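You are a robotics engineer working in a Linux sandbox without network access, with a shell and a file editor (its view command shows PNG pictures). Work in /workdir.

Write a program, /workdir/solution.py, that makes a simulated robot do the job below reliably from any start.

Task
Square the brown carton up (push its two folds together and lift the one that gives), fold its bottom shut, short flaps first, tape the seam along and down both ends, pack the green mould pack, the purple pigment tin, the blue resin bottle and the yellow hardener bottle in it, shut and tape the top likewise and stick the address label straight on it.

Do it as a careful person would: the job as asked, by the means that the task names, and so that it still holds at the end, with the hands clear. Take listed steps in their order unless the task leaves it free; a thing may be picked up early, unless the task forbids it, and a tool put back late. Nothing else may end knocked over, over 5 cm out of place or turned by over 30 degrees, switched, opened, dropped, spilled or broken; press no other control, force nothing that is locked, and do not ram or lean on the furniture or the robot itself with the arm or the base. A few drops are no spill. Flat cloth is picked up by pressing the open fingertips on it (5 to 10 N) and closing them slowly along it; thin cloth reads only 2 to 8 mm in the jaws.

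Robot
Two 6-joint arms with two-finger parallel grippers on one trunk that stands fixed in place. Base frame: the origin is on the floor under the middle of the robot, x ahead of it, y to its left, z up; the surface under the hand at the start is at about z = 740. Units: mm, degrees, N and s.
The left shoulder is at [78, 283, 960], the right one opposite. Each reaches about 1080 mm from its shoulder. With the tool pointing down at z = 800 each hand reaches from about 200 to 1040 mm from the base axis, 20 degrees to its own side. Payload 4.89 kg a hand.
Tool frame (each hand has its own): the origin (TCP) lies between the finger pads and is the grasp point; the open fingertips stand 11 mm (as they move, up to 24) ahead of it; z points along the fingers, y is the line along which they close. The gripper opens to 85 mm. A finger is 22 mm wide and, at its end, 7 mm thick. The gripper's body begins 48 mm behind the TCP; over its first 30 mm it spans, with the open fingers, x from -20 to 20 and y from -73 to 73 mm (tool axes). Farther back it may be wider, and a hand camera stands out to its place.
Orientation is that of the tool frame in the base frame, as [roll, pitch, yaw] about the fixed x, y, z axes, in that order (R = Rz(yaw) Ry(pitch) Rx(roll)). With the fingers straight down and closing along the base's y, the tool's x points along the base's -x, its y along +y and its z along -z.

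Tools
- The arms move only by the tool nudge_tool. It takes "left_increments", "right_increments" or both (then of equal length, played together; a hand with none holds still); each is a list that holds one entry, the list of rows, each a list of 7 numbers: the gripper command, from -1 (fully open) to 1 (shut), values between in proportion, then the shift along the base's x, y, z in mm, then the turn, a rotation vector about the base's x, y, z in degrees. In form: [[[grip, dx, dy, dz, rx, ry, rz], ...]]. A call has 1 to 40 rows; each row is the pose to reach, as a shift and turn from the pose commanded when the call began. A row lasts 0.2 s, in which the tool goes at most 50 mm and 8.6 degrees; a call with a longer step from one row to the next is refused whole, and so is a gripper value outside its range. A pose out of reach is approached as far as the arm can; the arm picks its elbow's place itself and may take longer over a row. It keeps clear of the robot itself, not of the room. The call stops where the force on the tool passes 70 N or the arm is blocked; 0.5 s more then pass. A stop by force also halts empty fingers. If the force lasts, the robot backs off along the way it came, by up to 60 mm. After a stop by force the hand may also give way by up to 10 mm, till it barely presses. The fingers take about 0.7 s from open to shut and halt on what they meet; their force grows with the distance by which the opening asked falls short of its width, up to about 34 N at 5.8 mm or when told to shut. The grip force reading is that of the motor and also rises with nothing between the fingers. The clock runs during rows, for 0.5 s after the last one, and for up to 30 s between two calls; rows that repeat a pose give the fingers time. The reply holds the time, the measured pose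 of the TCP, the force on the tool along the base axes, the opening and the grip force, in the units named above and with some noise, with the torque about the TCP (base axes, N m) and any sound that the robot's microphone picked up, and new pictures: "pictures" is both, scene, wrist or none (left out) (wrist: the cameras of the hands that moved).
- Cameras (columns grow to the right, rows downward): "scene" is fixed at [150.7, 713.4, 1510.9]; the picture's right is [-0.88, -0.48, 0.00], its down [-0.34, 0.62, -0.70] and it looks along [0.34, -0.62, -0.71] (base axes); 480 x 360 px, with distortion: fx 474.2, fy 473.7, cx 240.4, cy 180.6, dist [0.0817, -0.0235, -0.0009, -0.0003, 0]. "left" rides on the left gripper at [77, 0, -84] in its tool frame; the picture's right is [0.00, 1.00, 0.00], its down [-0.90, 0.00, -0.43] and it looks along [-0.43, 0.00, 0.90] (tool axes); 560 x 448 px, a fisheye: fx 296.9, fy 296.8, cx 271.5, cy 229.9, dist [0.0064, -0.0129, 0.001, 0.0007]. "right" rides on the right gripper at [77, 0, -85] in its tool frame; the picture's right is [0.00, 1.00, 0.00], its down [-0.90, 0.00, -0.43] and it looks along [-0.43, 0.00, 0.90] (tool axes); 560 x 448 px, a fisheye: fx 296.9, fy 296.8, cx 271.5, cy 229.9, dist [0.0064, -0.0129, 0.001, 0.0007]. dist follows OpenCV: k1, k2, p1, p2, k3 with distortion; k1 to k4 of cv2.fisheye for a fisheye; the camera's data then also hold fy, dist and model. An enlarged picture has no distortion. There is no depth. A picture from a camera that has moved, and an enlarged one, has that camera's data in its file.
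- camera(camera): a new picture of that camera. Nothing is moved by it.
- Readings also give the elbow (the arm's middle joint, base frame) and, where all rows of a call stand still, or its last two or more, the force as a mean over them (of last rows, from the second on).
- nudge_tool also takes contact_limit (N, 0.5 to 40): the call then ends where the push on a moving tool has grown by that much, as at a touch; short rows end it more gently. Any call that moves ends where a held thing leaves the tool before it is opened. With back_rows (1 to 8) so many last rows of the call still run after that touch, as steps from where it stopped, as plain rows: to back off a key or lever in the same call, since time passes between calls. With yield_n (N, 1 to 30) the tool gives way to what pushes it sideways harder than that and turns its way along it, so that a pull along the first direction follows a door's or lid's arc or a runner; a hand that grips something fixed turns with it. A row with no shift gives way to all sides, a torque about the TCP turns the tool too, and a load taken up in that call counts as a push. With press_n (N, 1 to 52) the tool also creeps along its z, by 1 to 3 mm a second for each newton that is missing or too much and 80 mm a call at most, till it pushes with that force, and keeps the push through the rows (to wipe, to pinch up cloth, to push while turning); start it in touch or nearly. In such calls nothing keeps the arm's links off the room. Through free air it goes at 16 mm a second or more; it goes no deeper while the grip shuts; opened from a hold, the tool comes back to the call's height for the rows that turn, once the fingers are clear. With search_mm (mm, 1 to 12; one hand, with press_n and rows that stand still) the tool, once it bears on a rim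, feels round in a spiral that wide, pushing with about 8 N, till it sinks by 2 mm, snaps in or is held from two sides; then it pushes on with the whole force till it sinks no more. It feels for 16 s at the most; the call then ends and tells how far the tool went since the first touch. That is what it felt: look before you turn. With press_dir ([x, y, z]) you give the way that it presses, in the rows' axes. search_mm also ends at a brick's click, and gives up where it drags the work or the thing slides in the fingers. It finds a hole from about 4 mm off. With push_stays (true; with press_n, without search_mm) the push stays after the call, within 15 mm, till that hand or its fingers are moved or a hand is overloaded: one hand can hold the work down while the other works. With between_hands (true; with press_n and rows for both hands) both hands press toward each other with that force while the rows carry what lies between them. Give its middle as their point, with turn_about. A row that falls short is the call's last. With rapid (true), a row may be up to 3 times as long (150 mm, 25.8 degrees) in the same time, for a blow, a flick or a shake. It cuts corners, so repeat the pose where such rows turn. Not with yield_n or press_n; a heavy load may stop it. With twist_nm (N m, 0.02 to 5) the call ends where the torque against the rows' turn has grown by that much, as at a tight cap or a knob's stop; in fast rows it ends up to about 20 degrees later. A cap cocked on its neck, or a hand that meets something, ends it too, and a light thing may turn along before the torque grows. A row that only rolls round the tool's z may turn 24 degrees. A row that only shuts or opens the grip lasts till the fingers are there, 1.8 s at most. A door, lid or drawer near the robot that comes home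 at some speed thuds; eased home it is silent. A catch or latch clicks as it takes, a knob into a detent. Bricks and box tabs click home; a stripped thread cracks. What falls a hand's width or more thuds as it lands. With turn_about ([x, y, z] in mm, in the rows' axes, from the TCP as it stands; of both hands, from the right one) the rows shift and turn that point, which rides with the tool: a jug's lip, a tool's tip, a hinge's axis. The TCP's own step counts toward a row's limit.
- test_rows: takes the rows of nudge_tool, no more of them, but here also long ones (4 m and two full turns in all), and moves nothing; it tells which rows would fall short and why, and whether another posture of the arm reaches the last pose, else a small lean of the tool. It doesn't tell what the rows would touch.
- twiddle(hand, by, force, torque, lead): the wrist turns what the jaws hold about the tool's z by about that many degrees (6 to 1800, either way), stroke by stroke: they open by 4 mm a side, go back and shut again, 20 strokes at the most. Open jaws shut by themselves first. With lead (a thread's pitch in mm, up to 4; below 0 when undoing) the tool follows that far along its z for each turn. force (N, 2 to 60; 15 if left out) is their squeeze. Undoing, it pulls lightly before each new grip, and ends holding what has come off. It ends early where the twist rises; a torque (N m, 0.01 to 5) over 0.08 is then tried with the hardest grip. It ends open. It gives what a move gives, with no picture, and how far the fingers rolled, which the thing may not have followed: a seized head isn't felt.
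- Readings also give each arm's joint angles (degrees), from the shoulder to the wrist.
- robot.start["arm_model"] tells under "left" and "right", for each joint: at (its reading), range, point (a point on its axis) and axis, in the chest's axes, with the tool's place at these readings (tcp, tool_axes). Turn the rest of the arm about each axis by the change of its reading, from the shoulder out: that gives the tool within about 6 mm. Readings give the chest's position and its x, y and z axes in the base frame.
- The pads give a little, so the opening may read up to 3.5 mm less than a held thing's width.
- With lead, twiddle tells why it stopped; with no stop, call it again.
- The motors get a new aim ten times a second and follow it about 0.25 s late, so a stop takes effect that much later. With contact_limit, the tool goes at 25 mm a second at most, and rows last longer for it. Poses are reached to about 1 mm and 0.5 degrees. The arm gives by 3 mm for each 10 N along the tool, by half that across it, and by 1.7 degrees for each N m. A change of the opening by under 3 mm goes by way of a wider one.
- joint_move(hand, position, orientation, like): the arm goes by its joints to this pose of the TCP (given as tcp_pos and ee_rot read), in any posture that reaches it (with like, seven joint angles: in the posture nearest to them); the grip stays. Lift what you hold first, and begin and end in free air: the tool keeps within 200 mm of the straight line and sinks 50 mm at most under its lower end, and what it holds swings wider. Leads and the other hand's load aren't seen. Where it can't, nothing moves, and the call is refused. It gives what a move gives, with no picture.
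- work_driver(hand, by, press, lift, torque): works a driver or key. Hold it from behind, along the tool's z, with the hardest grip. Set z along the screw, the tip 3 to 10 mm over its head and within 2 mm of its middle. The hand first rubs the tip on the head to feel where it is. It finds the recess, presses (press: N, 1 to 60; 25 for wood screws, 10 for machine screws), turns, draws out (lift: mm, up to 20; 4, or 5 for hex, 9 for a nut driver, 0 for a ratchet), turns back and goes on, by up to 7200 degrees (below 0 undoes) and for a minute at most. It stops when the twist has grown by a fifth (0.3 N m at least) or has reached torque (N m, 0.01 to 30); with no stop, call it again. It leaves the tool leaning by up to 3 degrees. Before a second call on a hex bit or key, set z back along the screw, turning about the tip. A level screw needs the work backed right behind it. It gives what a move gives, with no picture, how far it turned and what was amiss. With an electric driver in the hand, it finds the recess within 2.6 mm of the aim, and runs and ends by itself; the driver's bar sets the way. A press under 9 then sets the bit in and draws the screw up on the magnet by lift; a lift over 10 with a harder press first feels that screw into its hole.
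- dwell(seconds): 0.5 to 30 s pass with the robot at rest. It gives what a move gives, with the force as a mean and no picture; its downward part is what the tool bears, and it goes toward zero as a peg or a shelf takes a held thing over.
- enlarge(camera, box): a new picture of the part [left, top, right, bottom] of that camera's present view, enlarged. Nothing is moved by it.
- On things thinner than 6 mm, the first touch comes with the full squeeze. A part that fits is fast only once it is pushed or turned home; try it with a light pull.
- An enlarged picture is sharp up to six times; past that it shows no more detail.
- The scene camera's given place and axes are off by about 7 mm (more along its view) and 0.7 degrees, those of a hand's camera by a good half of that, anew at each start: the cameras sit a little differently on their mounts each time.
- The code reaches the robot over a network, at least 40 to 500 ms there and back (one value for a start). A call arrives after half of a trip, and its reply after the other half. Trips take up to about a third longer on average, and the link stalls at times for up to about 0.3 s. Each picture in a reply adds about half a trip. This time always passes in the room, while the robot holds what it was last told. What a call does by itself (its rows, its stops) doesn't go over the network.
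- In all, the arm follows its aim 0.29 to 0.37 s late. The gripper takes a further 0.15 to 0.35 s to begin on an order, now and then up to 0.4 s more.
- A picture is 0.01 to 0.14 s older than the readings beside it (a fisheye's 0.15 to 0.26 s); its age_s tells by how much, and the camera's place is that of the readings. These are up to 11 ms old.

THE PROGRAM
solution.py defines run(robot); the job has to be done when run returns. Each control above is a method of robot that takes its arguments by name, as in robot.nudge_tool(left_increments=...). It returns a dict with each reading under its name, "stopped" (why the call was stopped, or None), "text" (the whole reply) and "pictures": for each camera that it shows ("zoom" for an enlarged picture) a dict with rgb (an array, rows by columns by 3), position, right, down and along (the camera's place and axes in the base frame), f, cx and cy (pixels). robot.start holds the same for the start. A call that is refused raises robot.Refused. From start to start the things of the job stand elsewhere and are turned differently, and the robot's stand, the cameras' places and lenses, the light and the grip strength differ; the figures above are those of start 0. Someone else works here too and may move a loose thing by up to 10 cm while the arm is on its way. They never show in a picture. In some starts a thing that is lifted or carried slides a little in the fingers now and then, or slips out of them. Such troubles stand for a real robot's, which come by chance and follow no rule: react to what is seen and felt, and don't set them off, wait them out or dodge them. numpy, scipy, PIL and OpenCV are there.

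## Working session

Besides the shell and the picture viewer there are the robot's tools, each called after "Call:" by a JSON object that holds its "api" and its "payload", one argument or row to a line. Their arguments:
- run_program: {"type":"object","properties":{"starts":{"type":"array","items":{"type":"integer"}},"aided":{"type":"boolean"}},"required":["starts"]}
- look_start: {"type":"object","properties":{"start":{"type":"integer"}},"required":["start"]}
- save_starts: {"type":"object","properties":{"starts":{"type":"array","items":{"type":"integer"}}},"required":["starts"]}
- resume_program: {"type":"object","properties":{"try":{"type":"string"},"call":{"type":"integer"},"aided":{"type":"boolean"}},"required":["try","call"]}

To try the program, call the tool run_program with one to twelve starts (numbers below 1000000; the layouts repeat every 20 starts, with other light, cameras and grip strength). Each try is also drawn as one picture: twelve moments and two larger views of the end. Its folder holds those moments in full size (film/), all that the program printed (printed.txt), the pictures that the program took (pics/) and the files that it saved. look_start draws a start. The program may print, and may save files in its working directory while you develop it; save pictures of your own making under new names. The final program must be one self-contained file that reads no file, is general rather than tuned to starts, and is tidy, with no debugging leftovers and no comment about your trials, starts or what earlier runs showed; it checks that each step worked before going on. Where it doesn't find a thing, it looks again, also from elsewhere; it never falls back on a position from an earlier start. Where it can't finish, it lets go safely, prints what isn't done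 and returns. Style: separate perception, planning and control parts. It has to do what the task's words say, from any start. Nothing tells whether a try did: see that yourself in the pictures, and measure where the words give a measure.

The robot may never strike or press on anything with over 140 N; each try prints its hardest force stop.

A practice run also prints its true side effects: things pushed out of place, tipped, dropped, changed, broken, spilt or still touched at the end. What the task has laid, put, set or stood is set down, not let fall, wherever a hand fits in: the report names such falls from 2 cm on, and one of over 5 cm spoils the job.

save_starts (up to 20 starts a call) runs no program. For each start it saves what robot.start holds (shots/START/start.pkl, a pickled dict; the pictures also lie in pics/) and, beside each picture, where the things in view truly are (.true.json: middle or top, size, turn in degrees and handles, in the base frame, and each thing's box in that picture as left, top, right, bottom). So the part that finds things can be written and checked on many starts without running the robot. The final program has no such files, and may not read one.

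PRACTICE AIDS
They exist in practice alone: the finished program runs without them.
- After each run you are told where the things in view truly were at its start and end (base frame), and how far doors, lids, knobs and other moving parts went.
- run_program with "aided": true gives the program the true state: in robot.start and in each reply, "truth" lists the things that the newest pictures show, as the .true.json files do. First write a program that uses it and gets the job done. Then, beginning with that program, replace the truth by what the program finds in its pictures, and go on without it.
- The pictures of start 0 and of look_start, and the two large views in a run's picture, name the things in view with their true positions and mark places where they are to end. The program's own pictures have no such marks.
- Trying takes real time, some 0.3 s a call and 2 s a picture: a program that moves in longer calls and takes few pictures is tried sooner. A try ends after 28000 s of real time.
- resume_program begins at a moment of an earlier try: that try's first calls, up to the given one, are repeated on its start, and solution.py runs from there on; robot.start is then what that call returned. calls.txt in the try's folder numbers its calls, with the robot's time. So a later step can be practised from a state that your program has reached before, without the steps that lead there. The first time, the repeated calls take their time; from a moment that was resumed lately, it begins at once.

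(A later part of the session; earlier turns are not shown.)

View /workdir/v/a.png

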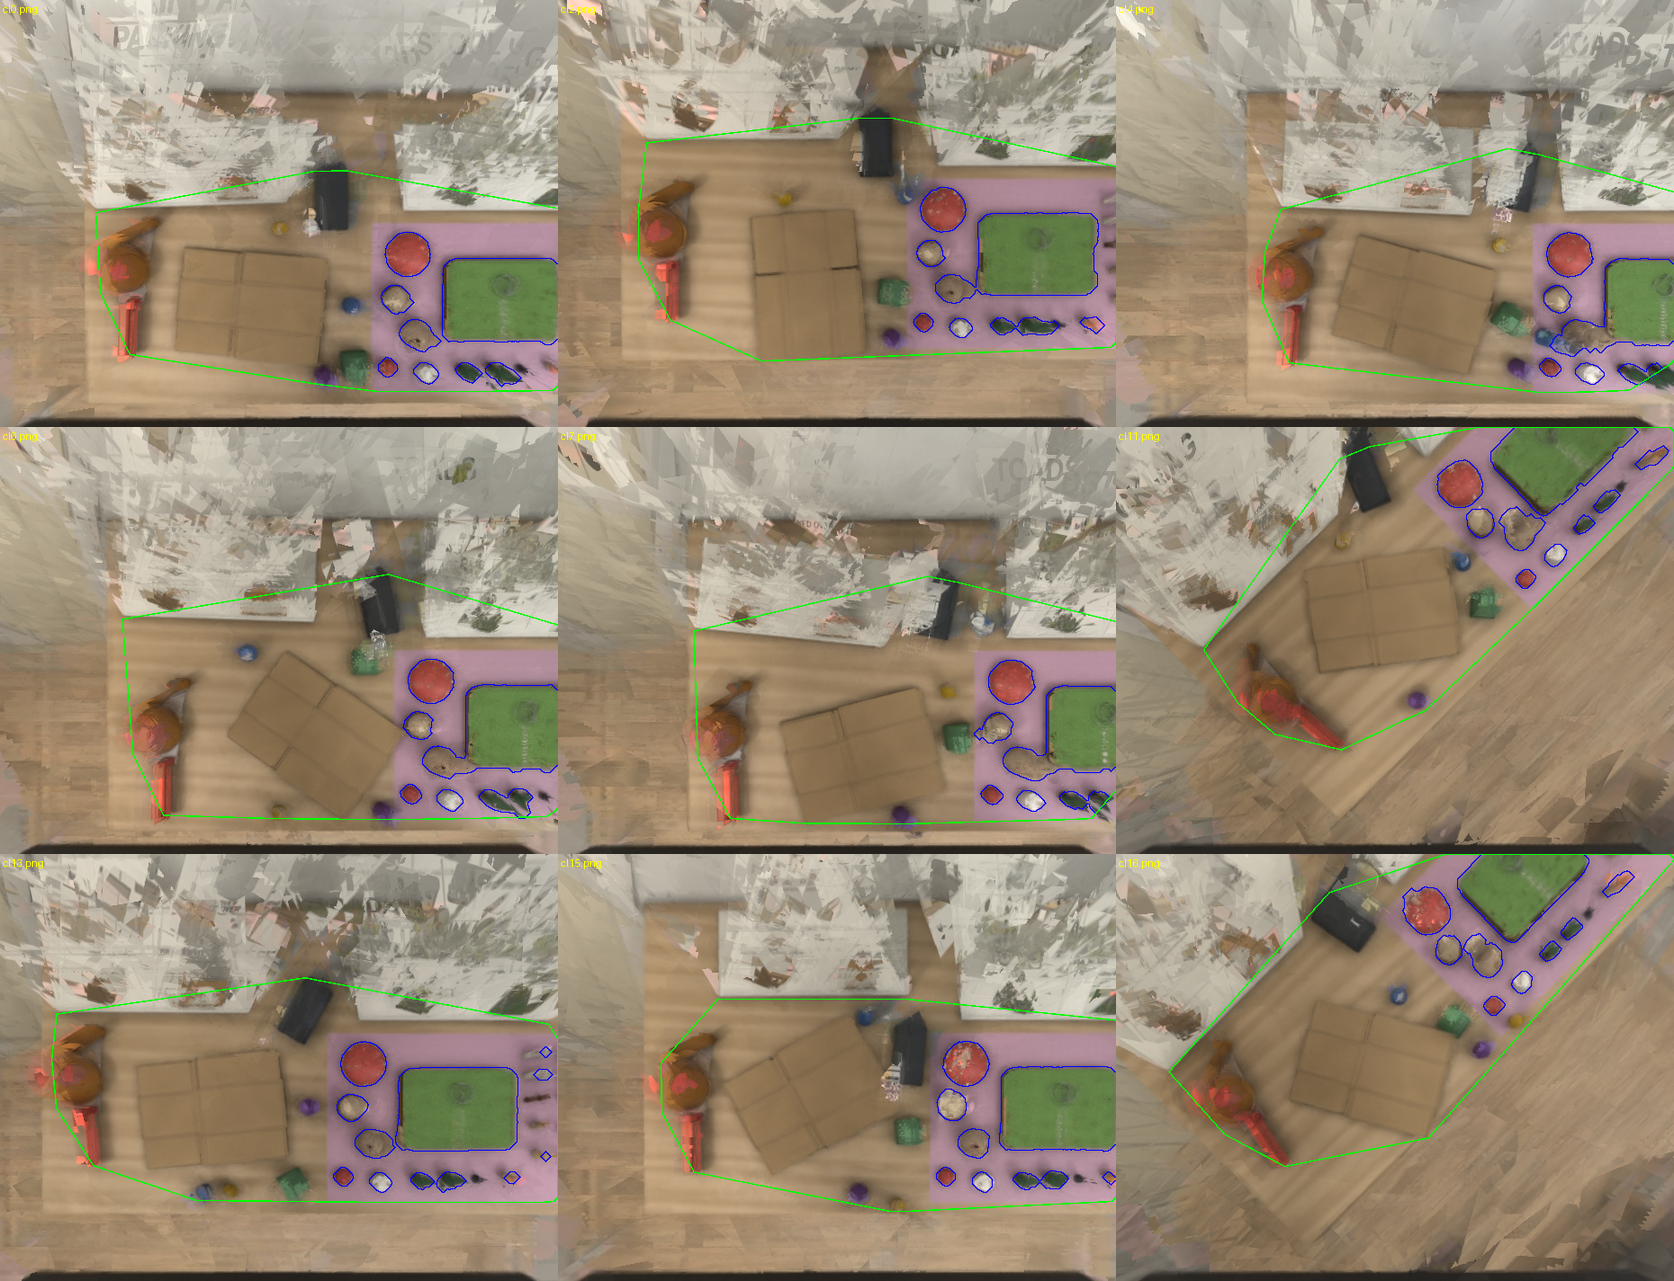

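```bash
cd /workdir && ls -la && wc -l base.py eyes.py plan.py core.py old/job.py && cat base.py
```

```text
total 152
drwxr-xr-x  9 agent agent  4096 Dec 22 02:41 .
drwxr-xr-x 22 root  root   4096 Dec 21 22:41 ..
drwxr-xr-x  2 agent agent  4096 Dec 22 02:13 __pycache__
-rw-r--r--  1 agent agent 16847 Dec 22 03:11 base.py
-rw-r--r--  1 agent agent 15695 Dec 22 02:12 core.py
-rw-r--r--  1 agent agent  1905 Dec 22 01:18 dbg.py
-rw-r--r--  1 agent agent 21977 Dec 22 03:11 eyes.py
-rw-r--r--  1 agent agent   579 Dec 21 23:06 m.py
drwxr-xr-x  2 agent agent  4096 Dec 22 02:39 old
drwxr-xr-x  2 agent agent  4096 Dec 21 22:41 pics
-rw-r--r--  1 agent agent 27972 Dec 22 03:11 plan.py
drwxr-xr-x 53 agent agent  4096 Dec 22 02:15 runs
drwxr-xr-x 22 agent agent  4096 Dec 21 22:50 shots
-rw-r--r--  1 agent agent   842 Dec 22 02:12 solution.py
drwxr-xr-x  3 agent agent  4096 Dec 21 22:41 start0
-rw-r--r--  1 agent agent   373 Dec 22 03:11 sv.py
-rw-r--r--  1 agent agent  2356 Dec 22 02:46 tb.py
drwxr-xr-x  2 agent agent  4096 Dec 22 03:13 v
  429 base.py
  414 eyes.py
  558 plan.py
  372 core.py
  169 old/job.py
 1942 total
"""Makes up, packs, tapes and labels a carton with two arms.

The parts, in order: geometry and shapes, perception, planning, control.
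Lengths are in mm, angles in degrees and forces in N.
"""
import functools
import itertools
import re

import cv2
import numpy as np
from scipy import ndimage
from scipy.optimize import least_squares
from scipy.spatial import ConvexHull

# ================================================================ geometry

HANDS = ("left", "right")
SIDE = {"left": 1, "right": -1}
OTHER = {"left": "right", "right": "left"}
X, Y, Z = np.eye(3)
TABLE = 740.0


class Failed(Exception):
    """A step cannot be finished."""


def require(condition, complaint):
    if not condition:
        raise Failed(complaint)


def vec(*values):
    return np.array(values, float)


def dot(a, b):
    return (a * b).sum(-1)


def norm(v):
    return np.sqrt(dot(v, v))


def unit(v):
    return v / (norm(v)[..., None] + 1e-12)


def sin(degrees):
    return np.sin(np.radians(degrees))


def cos(degrees):
    return np.cos(np.radians(degrees))


def wrap(degrees, period=360):
    return (degrees + period / 2) % period - period / 2


def heading(v):
    return np.degrees(np.arctan2(v[..., 1], v[..., 0]))


def level(angle):
    return np.stack([cos(angle), sin(angle), np.zeros_like(angle)], -1)


def turn(vector):
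    return cv2.Rodrigues(np.radians(vector))[0]


def rotvec(matrix):
    return np.degrees(cv2.Rodrigues(matrix)[0][:, 0])


def rx(degrees):
    return turn(X * degrees)


def ry(degrees):
    return turn(Y * degrees)


def rz(degrees):
    return turn(Z * degrees)


DOWN = ry(180)


class Frame:
    """A rigid pose. `@` chains frames or maps points out of the frame; `+` and `-` shift it."""

    def __init__(self, p=(0, 0, 0), R=np.eye(3)):
        self.p, self.R = np.array(p, float), R

    def __matmul__(self, other):
        if isinstance(other, Frame):
            return Frame(self.p + self.R @ other.p, self.R @ other.R)
        return self.p + np.asarray(other, float) @ self.R.T

    def __add__(self, shift):
        return Frame(self.p + shift, self.R)

    def __sub__(self, shift):
        return Frame(self.p - shift, self.R)

    def inverse(self):
        return Frame(-self.R.T @ self.p, self.R.T)

    def turned(self, yaw):
        return Frame(self.p, self.R @ rz(yaw))

    def toward(self, other, part):
        return Frame(self.p + (other.p - self.p) * part, turn(rotvec(other.R @ self.R.T) * part) @ self.R)

    def apart(self, other):
        return norm(other.p - self.p), norm(rotvec(other.R @ self.R.T))

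    @property
    def yaw(self):
        return heading(self.R[:, 0])


def on_table(x, y, yaw=0.0, z=TABLE):
    return Frame((x, y, z), rz(yaw))


def moved(pose, move):
    """A pose shifted and turned (x, y, yaw) on the table."""
    return Frame(pose.p + (*move[:2], 0), rz(move[2]) @ pose.R)


def patch(xs, ys, z=0.0):
    return np.array([(x, y, z) for x in xs for y in ys], float)


def best_of(options, score, enough=np.inf):
    """The option with the highest score, or the first that scores enough; with its score."""
    top, choice = -np.inf, None
    for option in options:
        value = score(option)
        if value > top:
            top, choice = value, option
            if top >= enough:
                break
    return choice, top


class Block:
    """A box about a frame's origin, with its upright edges rounded by `blunt`."""

    def __init__(self, frame, size, blunt=0):
        self.frame, self.half, self.blunt = frame, np.array(size, float) / 2, blunt

    def distance(self, points):
        over = np.abs((points - self.frame.p) @ self.frame.R) - self.half
        flat = over[..., :2] + self.blunt
        over = np.stack([norm(np.maximum(flat, 0)) + np.minimum(flat.max(-1), 0) - self.blunt, over[..., 2]], -1)
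        return norm(np.maximum(over, 0)) + np.minimum(over.max(-1), 0)

    def top(self):
        return self.corners()[:, 2].max()

    def corners(self):
        return self.frame @ (self.half * list(itertools.product((-1, 1), repeat=3)))

    def balls(self, radius=12):
        """Balls (x, y, z, radius) along the edges."""
        radius = min(radius, self.half.min())
        axes = [np.linspace(radius - h, h - radius, int((h - radius) / 14) + 2) for h in self.half]
        grid = np.stack(np.meshgrid(*axes), -1).reshape(-1, 3)
        grid = np.unique(grid[(np.abs(grid) > self.half - radius - 0.1).sum(1) >= 2], axis=0)
        return np.column_stack([self.frame @ grid, np.full(len(grid), radius)])


def carried(frame, balls):
    return np.column_stack([frame @ balls[:, :3], balls[:, 3]])


# ================================================================ the robot's shape

UPPER_ARM, FOREARM, ARM_OFFSET, WRIST_LINK, WRIST_TO_TCP = 425.0, 392.0, 134.0, 100.0, 242.1
JOINT_LOW, JOINT_HIGH = vec(-165, -90, 12, -60, 8, -172), vec(165, 107, 158, 267, 168, 172)
COLUMN = {hand: vec(60, 420 * SIDE[hand], 960) for hand in HANDS}
TRUNK = Block(Frame((20, 0, 600)), (320, 1100, 410))
LINK_BALLS = (3, 4, 9, 4, 11, 3, 4, 5)
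EYE = Frame((77, 0, -85), ry(-25.5) @ rz(90))


def tool_pose(reply, hand):
    roll, pitch, yaw = reply[hand + "_ee_rot"]
    return Frame(reply[hand + "_tcp_pos"], rz(yaw) @ ry(pitch) @ rx(roll))


def joints_for(hand, p, R):
    """Joint angles of the elbow-up posture for tool poses (any number at once)."""
    side, z = SIDE[hand], R[..., 2]
    wrist = p - WRIST_TO_TCP * z - COLUMN[hand]
    swing = heading(wrist) + side * np.degrees(np.arcsin(np.clip(ARM_OFFSET / norm(wrist[..., :2]), -1, 1)))
    ahead, normal = level(swing), level(swing + 90)
    link = unit(np.cross(z, normal))
    end = wrist - WRIST_LINK * link
    u, v = dot(end, ahead), end[..., 2]
    bend = np.degrees(np.arccos(np.clip((u * u + v * v - UPPER_ARM ** 2 - FOREARM ** 2) / (2 * UPPER_ARM * FOREARM), -1, 1)))
    lean = np.degrees(np.arctan2(u, v) - np.arctan2(FOREARM * sin(bend), UPPER_ARM + FOREARM * cos(bend)))
    pitch = wrap(lean + bend - 14 - np.degrees(np.arctan2(dot(link, ahead), link[..., 2]))) + 104
    yaw = 90 + side * np.degrees(np.arctan2(dot(z, normal), dot(z, np.cross(normal, link))))
    roll = side * np.degrees(np.arctan2(dot(np.cross(link, R[..., 0]), z), -dot(link, R[..., 0])))
    return np.stack([-side * swing, lean, bend, pitch, yaw, roll], -1)


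def arm_at(hand, q):
    """Tool position, tool axes and the arm's links (start, end, radius) for joint angles."""
    side = SIDE[hand]
    ahead, normal = level(-side * q[..., 0]), level(90 - side * q[..., 0])

    def along(angle):
        return ahead * sin(angle)[..., None] + Z * cos(angle)[..., None]

    base, inward = COLUMN[hand] + 0 * ahead, -side * normal
    elbow = base + UPPER_ARM * along(q[..., 1])
    end = elbow + FOREARM * along(q[..., 1] + q[..., 2])
    link = along(q[..., 1] + q[..., 2] - q[..., 3] + 90)
    wrist = end + ARM_OFFSET * inward + WRIST_LINK * link
    z = np.cross(normal, link) * sin(q[..., 4:5]) + inward * cos(q[..., 4:5])
    x = -link * cos(q[..., 5:6]) + side * np.cross(z, link) * sin(q[..., 5:6])
    links = [(base - 160 * Z, base + 10 * Z, 62), (base, base + 148 * inward, 62),
             (base + 138 * inward, elbow + 138 * inward, 52), (elbow + 148 * inward, elbow + 7 * inward, 60),
             (elbow + 7 * inward, end + 7 * inward, 42), (end - 8 * inward, end + 70 * inward, 42),
             (wrist - 125 * link, wrist - 50 * link, 46), (wrist - 25 * z, wrist + 100 * z, 43)]
    return wrist + WRIST_TO_TCP * z, np.stack([x, np.cross(z, x), z], -1), links


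def tip_reach(opening):
    """How far the fingertips stand ahead of the TCP."""
    return np.sqrt(57.15 ** 2 - (opening / 2 - 4.9) ** 2) - 33


def gripper_balls(opening):
    """The gripper's body, camera and fingers as balls in the tool frame."""
    tip, half = tip_reach(opening), opening / 2
    balls = [(0, 0, -80, 32), (0, 0, -110, 38), (87, 0, -98, 21), (58, 0, -112, 14), (-47, 0, -110, 19)]
    for s in (1, -1):
        balls += [(x, s * (half + 4), tip - z, 6) for x in (-5, 5) for z in (6, 17, 28)]
        balls += [(0, s * (half + 9), tip - 42, 15), (0, s * (half * 0.7 + 24), tip - 60, 19), (0, s * (44 + half * 0.22), -62, 19)]
    return np.array(balls, float)


def fingertip(point, R, opening, edge=0):
    """Tool pose that puts the fingertips (edge 1 or -1: their edge toward or away from the camera) at a point."""
    return Frame(point - R @ vec(11 * edge, 0, tip_reach(opening)), R)


def ball_gap(a, b):
    """Least gap between two sets of balls, moment by moment."""
    squares = dot(a[..., :3], a[..., :3])[:, :, None] + dot(b[..., :3], b[..., :3])[:, None] - 2 * a[..., :3] @ b[..., :3].swapaxes(1, 2)
    return (np.sqrt(np.maximum(squares, 0)) - a[:, :, None, 3] - b[:, None, :, 3]).min()


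class Sweep:
    """One arm along a series of tool poses, as balls."""

    def __init__(self, hand, poses, opening, load=None):
        p, R = np.array([pose.p for pose in poses]), np.array([pose.R for pose in poses])
        self.q = joints_for(hand, p, R)
        arm = [np.concatenate([a + (b - a) * t, np.full((len(p), 1), r)], -1)
               for (a, b, r), count in zip(arm_at(hand, self.q)[2], LINK_BALLS) for t in np.linspace(0, 1, count)]
        tool = gripper_balls(opening) if load is None else np.vstack([gripper_balls(opening), load])
        tool = np.concatenate([p[:, None] + np.einsum("nij,kj->nki", R, tool[:, :3]),
                               np.broadcast_to(tool[:, 3:], (len(p), len(tool), 1))], -1)
        self.balls = np.concatenate([np.stack(arm, 1), tool], 1)

    def links(self, first, last=None):
        return self.balls[:, sum(LINK_BALLS[:first]):last and sum(LINK_BALLS[:last])]

    def ease(self):
        """Margin to the joint limits, the arm's own links, the trunk and the table, on the scale of a gap in mm."""
        if np.abs(np.diff(self.q, axis=0)).max(initial=0) > 100:
            return -1000.0
        body = self.links(3)[:, :sum(LINK_BALLS[3:]) + 5]
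        return min(5 * np.minimum(self.q - JOINT_LOW, JOINT_HIGH - self.q).min(), 2 * (ball_gap(self.links(0, 3), self.links(6)) - 24),
                   ball_gap(self.links(4, 5), self.links(8)) - 10, self.gap([TRUNK]), (body[..., 2] - body[..., 3]).min() - TABLE)

    def gap(self, obstacles):
        return balls_to(self.links(3), obstacles)


def balls_to(balls, obstacles, far=100.0):
    """Least gap between balls and obstacles, up to `far`."""
    balls = balls.reshape(-1, 4)
    bottoms = balls[:, 2] - balls[:, 3]
    for obstacle in sorted(obstacles, key=lambda obstacle: obstacle.top):
        low = balls[bottoms < obstacle.top + far]
        far = min(far, (obstacle.distance(low[:, :3]) - low[:, 3]).min(initial=far))
    return far


# ================================================================ the things' shapes


class Item:
    """One of the goods, and how it is packed: depth of the grip, place on the carton's floor, lean on the way in."""

    def __init__(self, name, colour, width, height, depth, place, lean=0, square=False, cap=0):
        self.name, self.colour, self.width, self.height, self.square, self.cap = name, colour, width, height, square, cap
        self.depth, self.place, self.lean = depth, place, lean

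    def block(self, foot):
        return Block(foot @ Frame(Z * self.height / 2), (self.width, self.width, self.height), 0 if self.square else self.width / 2)


GOODS = (Item("green mould pack", "green", 55, 42, 22, (-58, 0), -21, square=True),
         Item("purple pigment tin", "purple", 41, 32, 20, (60, 0), 21),
         Item("blue resin bottle", "blue", 38, 80, 42, (0, 26), cap=12),
         Item("yellow hardener bottle", "yellow", 31, 70, 38, (0, -30), cap=12))

BOARD, FLAP = 3.5, 65.0
HALF, HINGE = (95.0, 65.0), (47.0, 51.0)  # of the short and the long walls: distance from the middle, height of the hinges
SHORT, LONG = 0, 1
END, TOP, FLOOR = HALF[SHORT] + BOARD, 53.0, -46.0
OPEN, SHUT = (0, 0, 0, 0), (90, 90, 90, 90)


class Carton:
    """The erected carton: x along its seam, z toward the end that is being worked on.

    Walls and flaps count round from +x; a flap's angle counts inward from upright."""

    def __init__(self, frame, upper=OPEN, lower=OPEN, skew=0.0):
        self.frame, self.upper, self.lower, self.skew = frame, vec(*upper), vec(*lower), skew

    def changed(self, **changes):
        return Carton(**{**vars(self), **changes})

    def with_flaps(self, kind, angle):
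        return self.changed(upper=np.where(np.arange(4) % 2 == kind, angle, self.upper))

    def reversed(self):
        """The same carton, described from its other end."""
        return Carton(self.frame @ Frame(R=rx(180)), self.lower[[0, 3, 2, 1]], self.upper[[0, 3, 2, 1]], -self.skew)

    def forward(self):
        """The same carton, described with x away from the robot."""
        if self.frame.R[0, 0] >= 0:
            return self
        return Carton(self.frame.turned(180), np.roll(self.upper, 2), np.roll(self.lower, 2), self.skew)

    def wall(self, k):
        """Frame in the middle of a wall's inner face, with x outward."""
        across = HALF[LONG] * vec(sin(self.skew), cos(self.skew), 0)
        middle = (HALF[SHORT] * X, across)[k % 2] * (1 if k < 2 else -1)
        return self.frame @ Frame(middle, rz(90 * k - self.skew * (k % 2 == SHORT)))

    def flap(self, k, end=1):
        hinge = self.wall(k) @ Frame(Z * end * HINGE[k % 2], ry(-end * (self.upper if end > 0 else self.lower)[k]))
        return Block(hinge @ Frame((BOARD / 2, 0, end * FLAP / 2)), (BOARD, 2 * HALF[1 - k % 2] - 4, FLAP))

    def walls(self):
        return [Block(self.wall(k) @ Frame(X * BOARD / 2), (BOARD, 2 * HALF[1 - k % 2] + BOARD, 2 * HINGE[k % 2])) for k in range(4)]

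    def panels(self):
        return self.walls() + [self.flap(k, end) for end in (1, -1) for k in range(4)]

    def hull(self):
        corners = self.frame.inverse() @ np.vstack([panel.corners() for panel in self.panels()])
        return Block(self.frame @ Frame((corners.min(0) + corners.max(0)) / 2), np.ptp(corners, axis=0))

    def set_down(self):
        """The same carton at the height at which it rests on the table."""
        return self.changed(frame=self.frame + Z * (TABLE - self.hull().corners()[:, 2].min()))


# The flat carton's frame lies under its middle, with x toward its top and y toward the fold that stays down.
STAYING_FOLD, RISING_FOLD = 157.0, -163.0


def flat_block(flat):
    return Block(flat @ Frame((0, (STAYING_FOLD + RISING_FOLD) / 2, 6)), (232, STAYING_FOLD - RISING_FOLD, 12))


# The gun's frame lies in its middle, with x toward its head and z along the roll's axle.
GUN_HEIGHT, GUN_WEIGHT = 29.0, vec(0, 0, -4.0)
ROLL, ROLLER, ROLLER_RADIUS = vec(36.5, 8, 0), vec(141.5, -51, 0), 12.0
GUN_BALLS = np.vstack([[(*ROLL + 30 * level(angle), 27) for angle in range(0, 360, 40)], [(x, -18, 0, 16) for x in range(-140, -20, 22)],
                       [(141, -51, z, 13) for z in (-16, 0, 16)], [(100, -35, z, 22) for z in (-8, 8)]])


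def gun_blocks(gun):
    return [Block(gun @ Frame(ROLL), (109, 109, 50), 54.5), Block(gun @ Frame(ROLL), (36, 36, 60), 18),
            Block(gun @ Frame((-90, -18, 0)), (126, 22, 36)), Block(gun @ Frame((105, -30, 0), rz(-30)), (104, 56, 58), 14)]


# The label's frame lies on the table under its middle, with x toward the feeder; the leaflet's at its foot, with x to the back.
LABEL_HEIGHT, LABEL_PART = 75.0, 100 / 3


def feeder_blocks(label):
    return [Block(label @ Frame((80, 0, 37)), (140, 72, 74)), Block(label @ Frame((100, 0, 68)), (100, 72, 136))]


def label_block(label):
    return Block(label @ Frame(Z * LABEL_HEIGHT), (100, 54, 6))


def leaflet_blocks(leaflet):
    """The leaning board, and the wall behind it."""
    return [Block(leaflet @ Frame((104, 0, 132), ry(36)), (14, 424, 330)), Block(leaflet @ Frame((305, 0, 500)), (200, 3000, 1000))]


class Bench:
    """What is known of the table and of the things on it."""

    def __init__(self, fixed, table, flat, gun, label, goods):
        self.fixed, self.table, self.flat, self.gun, self.label, self.goods = fixed, table, flat, gun, label, goods
        self.carton, self.taken = None, set()

    def obstacles(self, *without):
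        things = {item: [item.block(foot)] for item, foot in self.goods.items()}
        things.update(gun=gun_blocks(self.gun), label=[label_block(self.label)],
                      carton=[self.carton.hull() if self.carton else flat_block(self.flat)])
        return self.fixed + [block for name, blocks in things.items() if name not in {*without, *self.taken} for block in blocks]

    def supports(self, points):
        """Whether points lie over the part of the table that is known to be there."""
        return (points[..., :2] @ self.table[:, :2].T + self.table[:, 2]).max() <= 0
```

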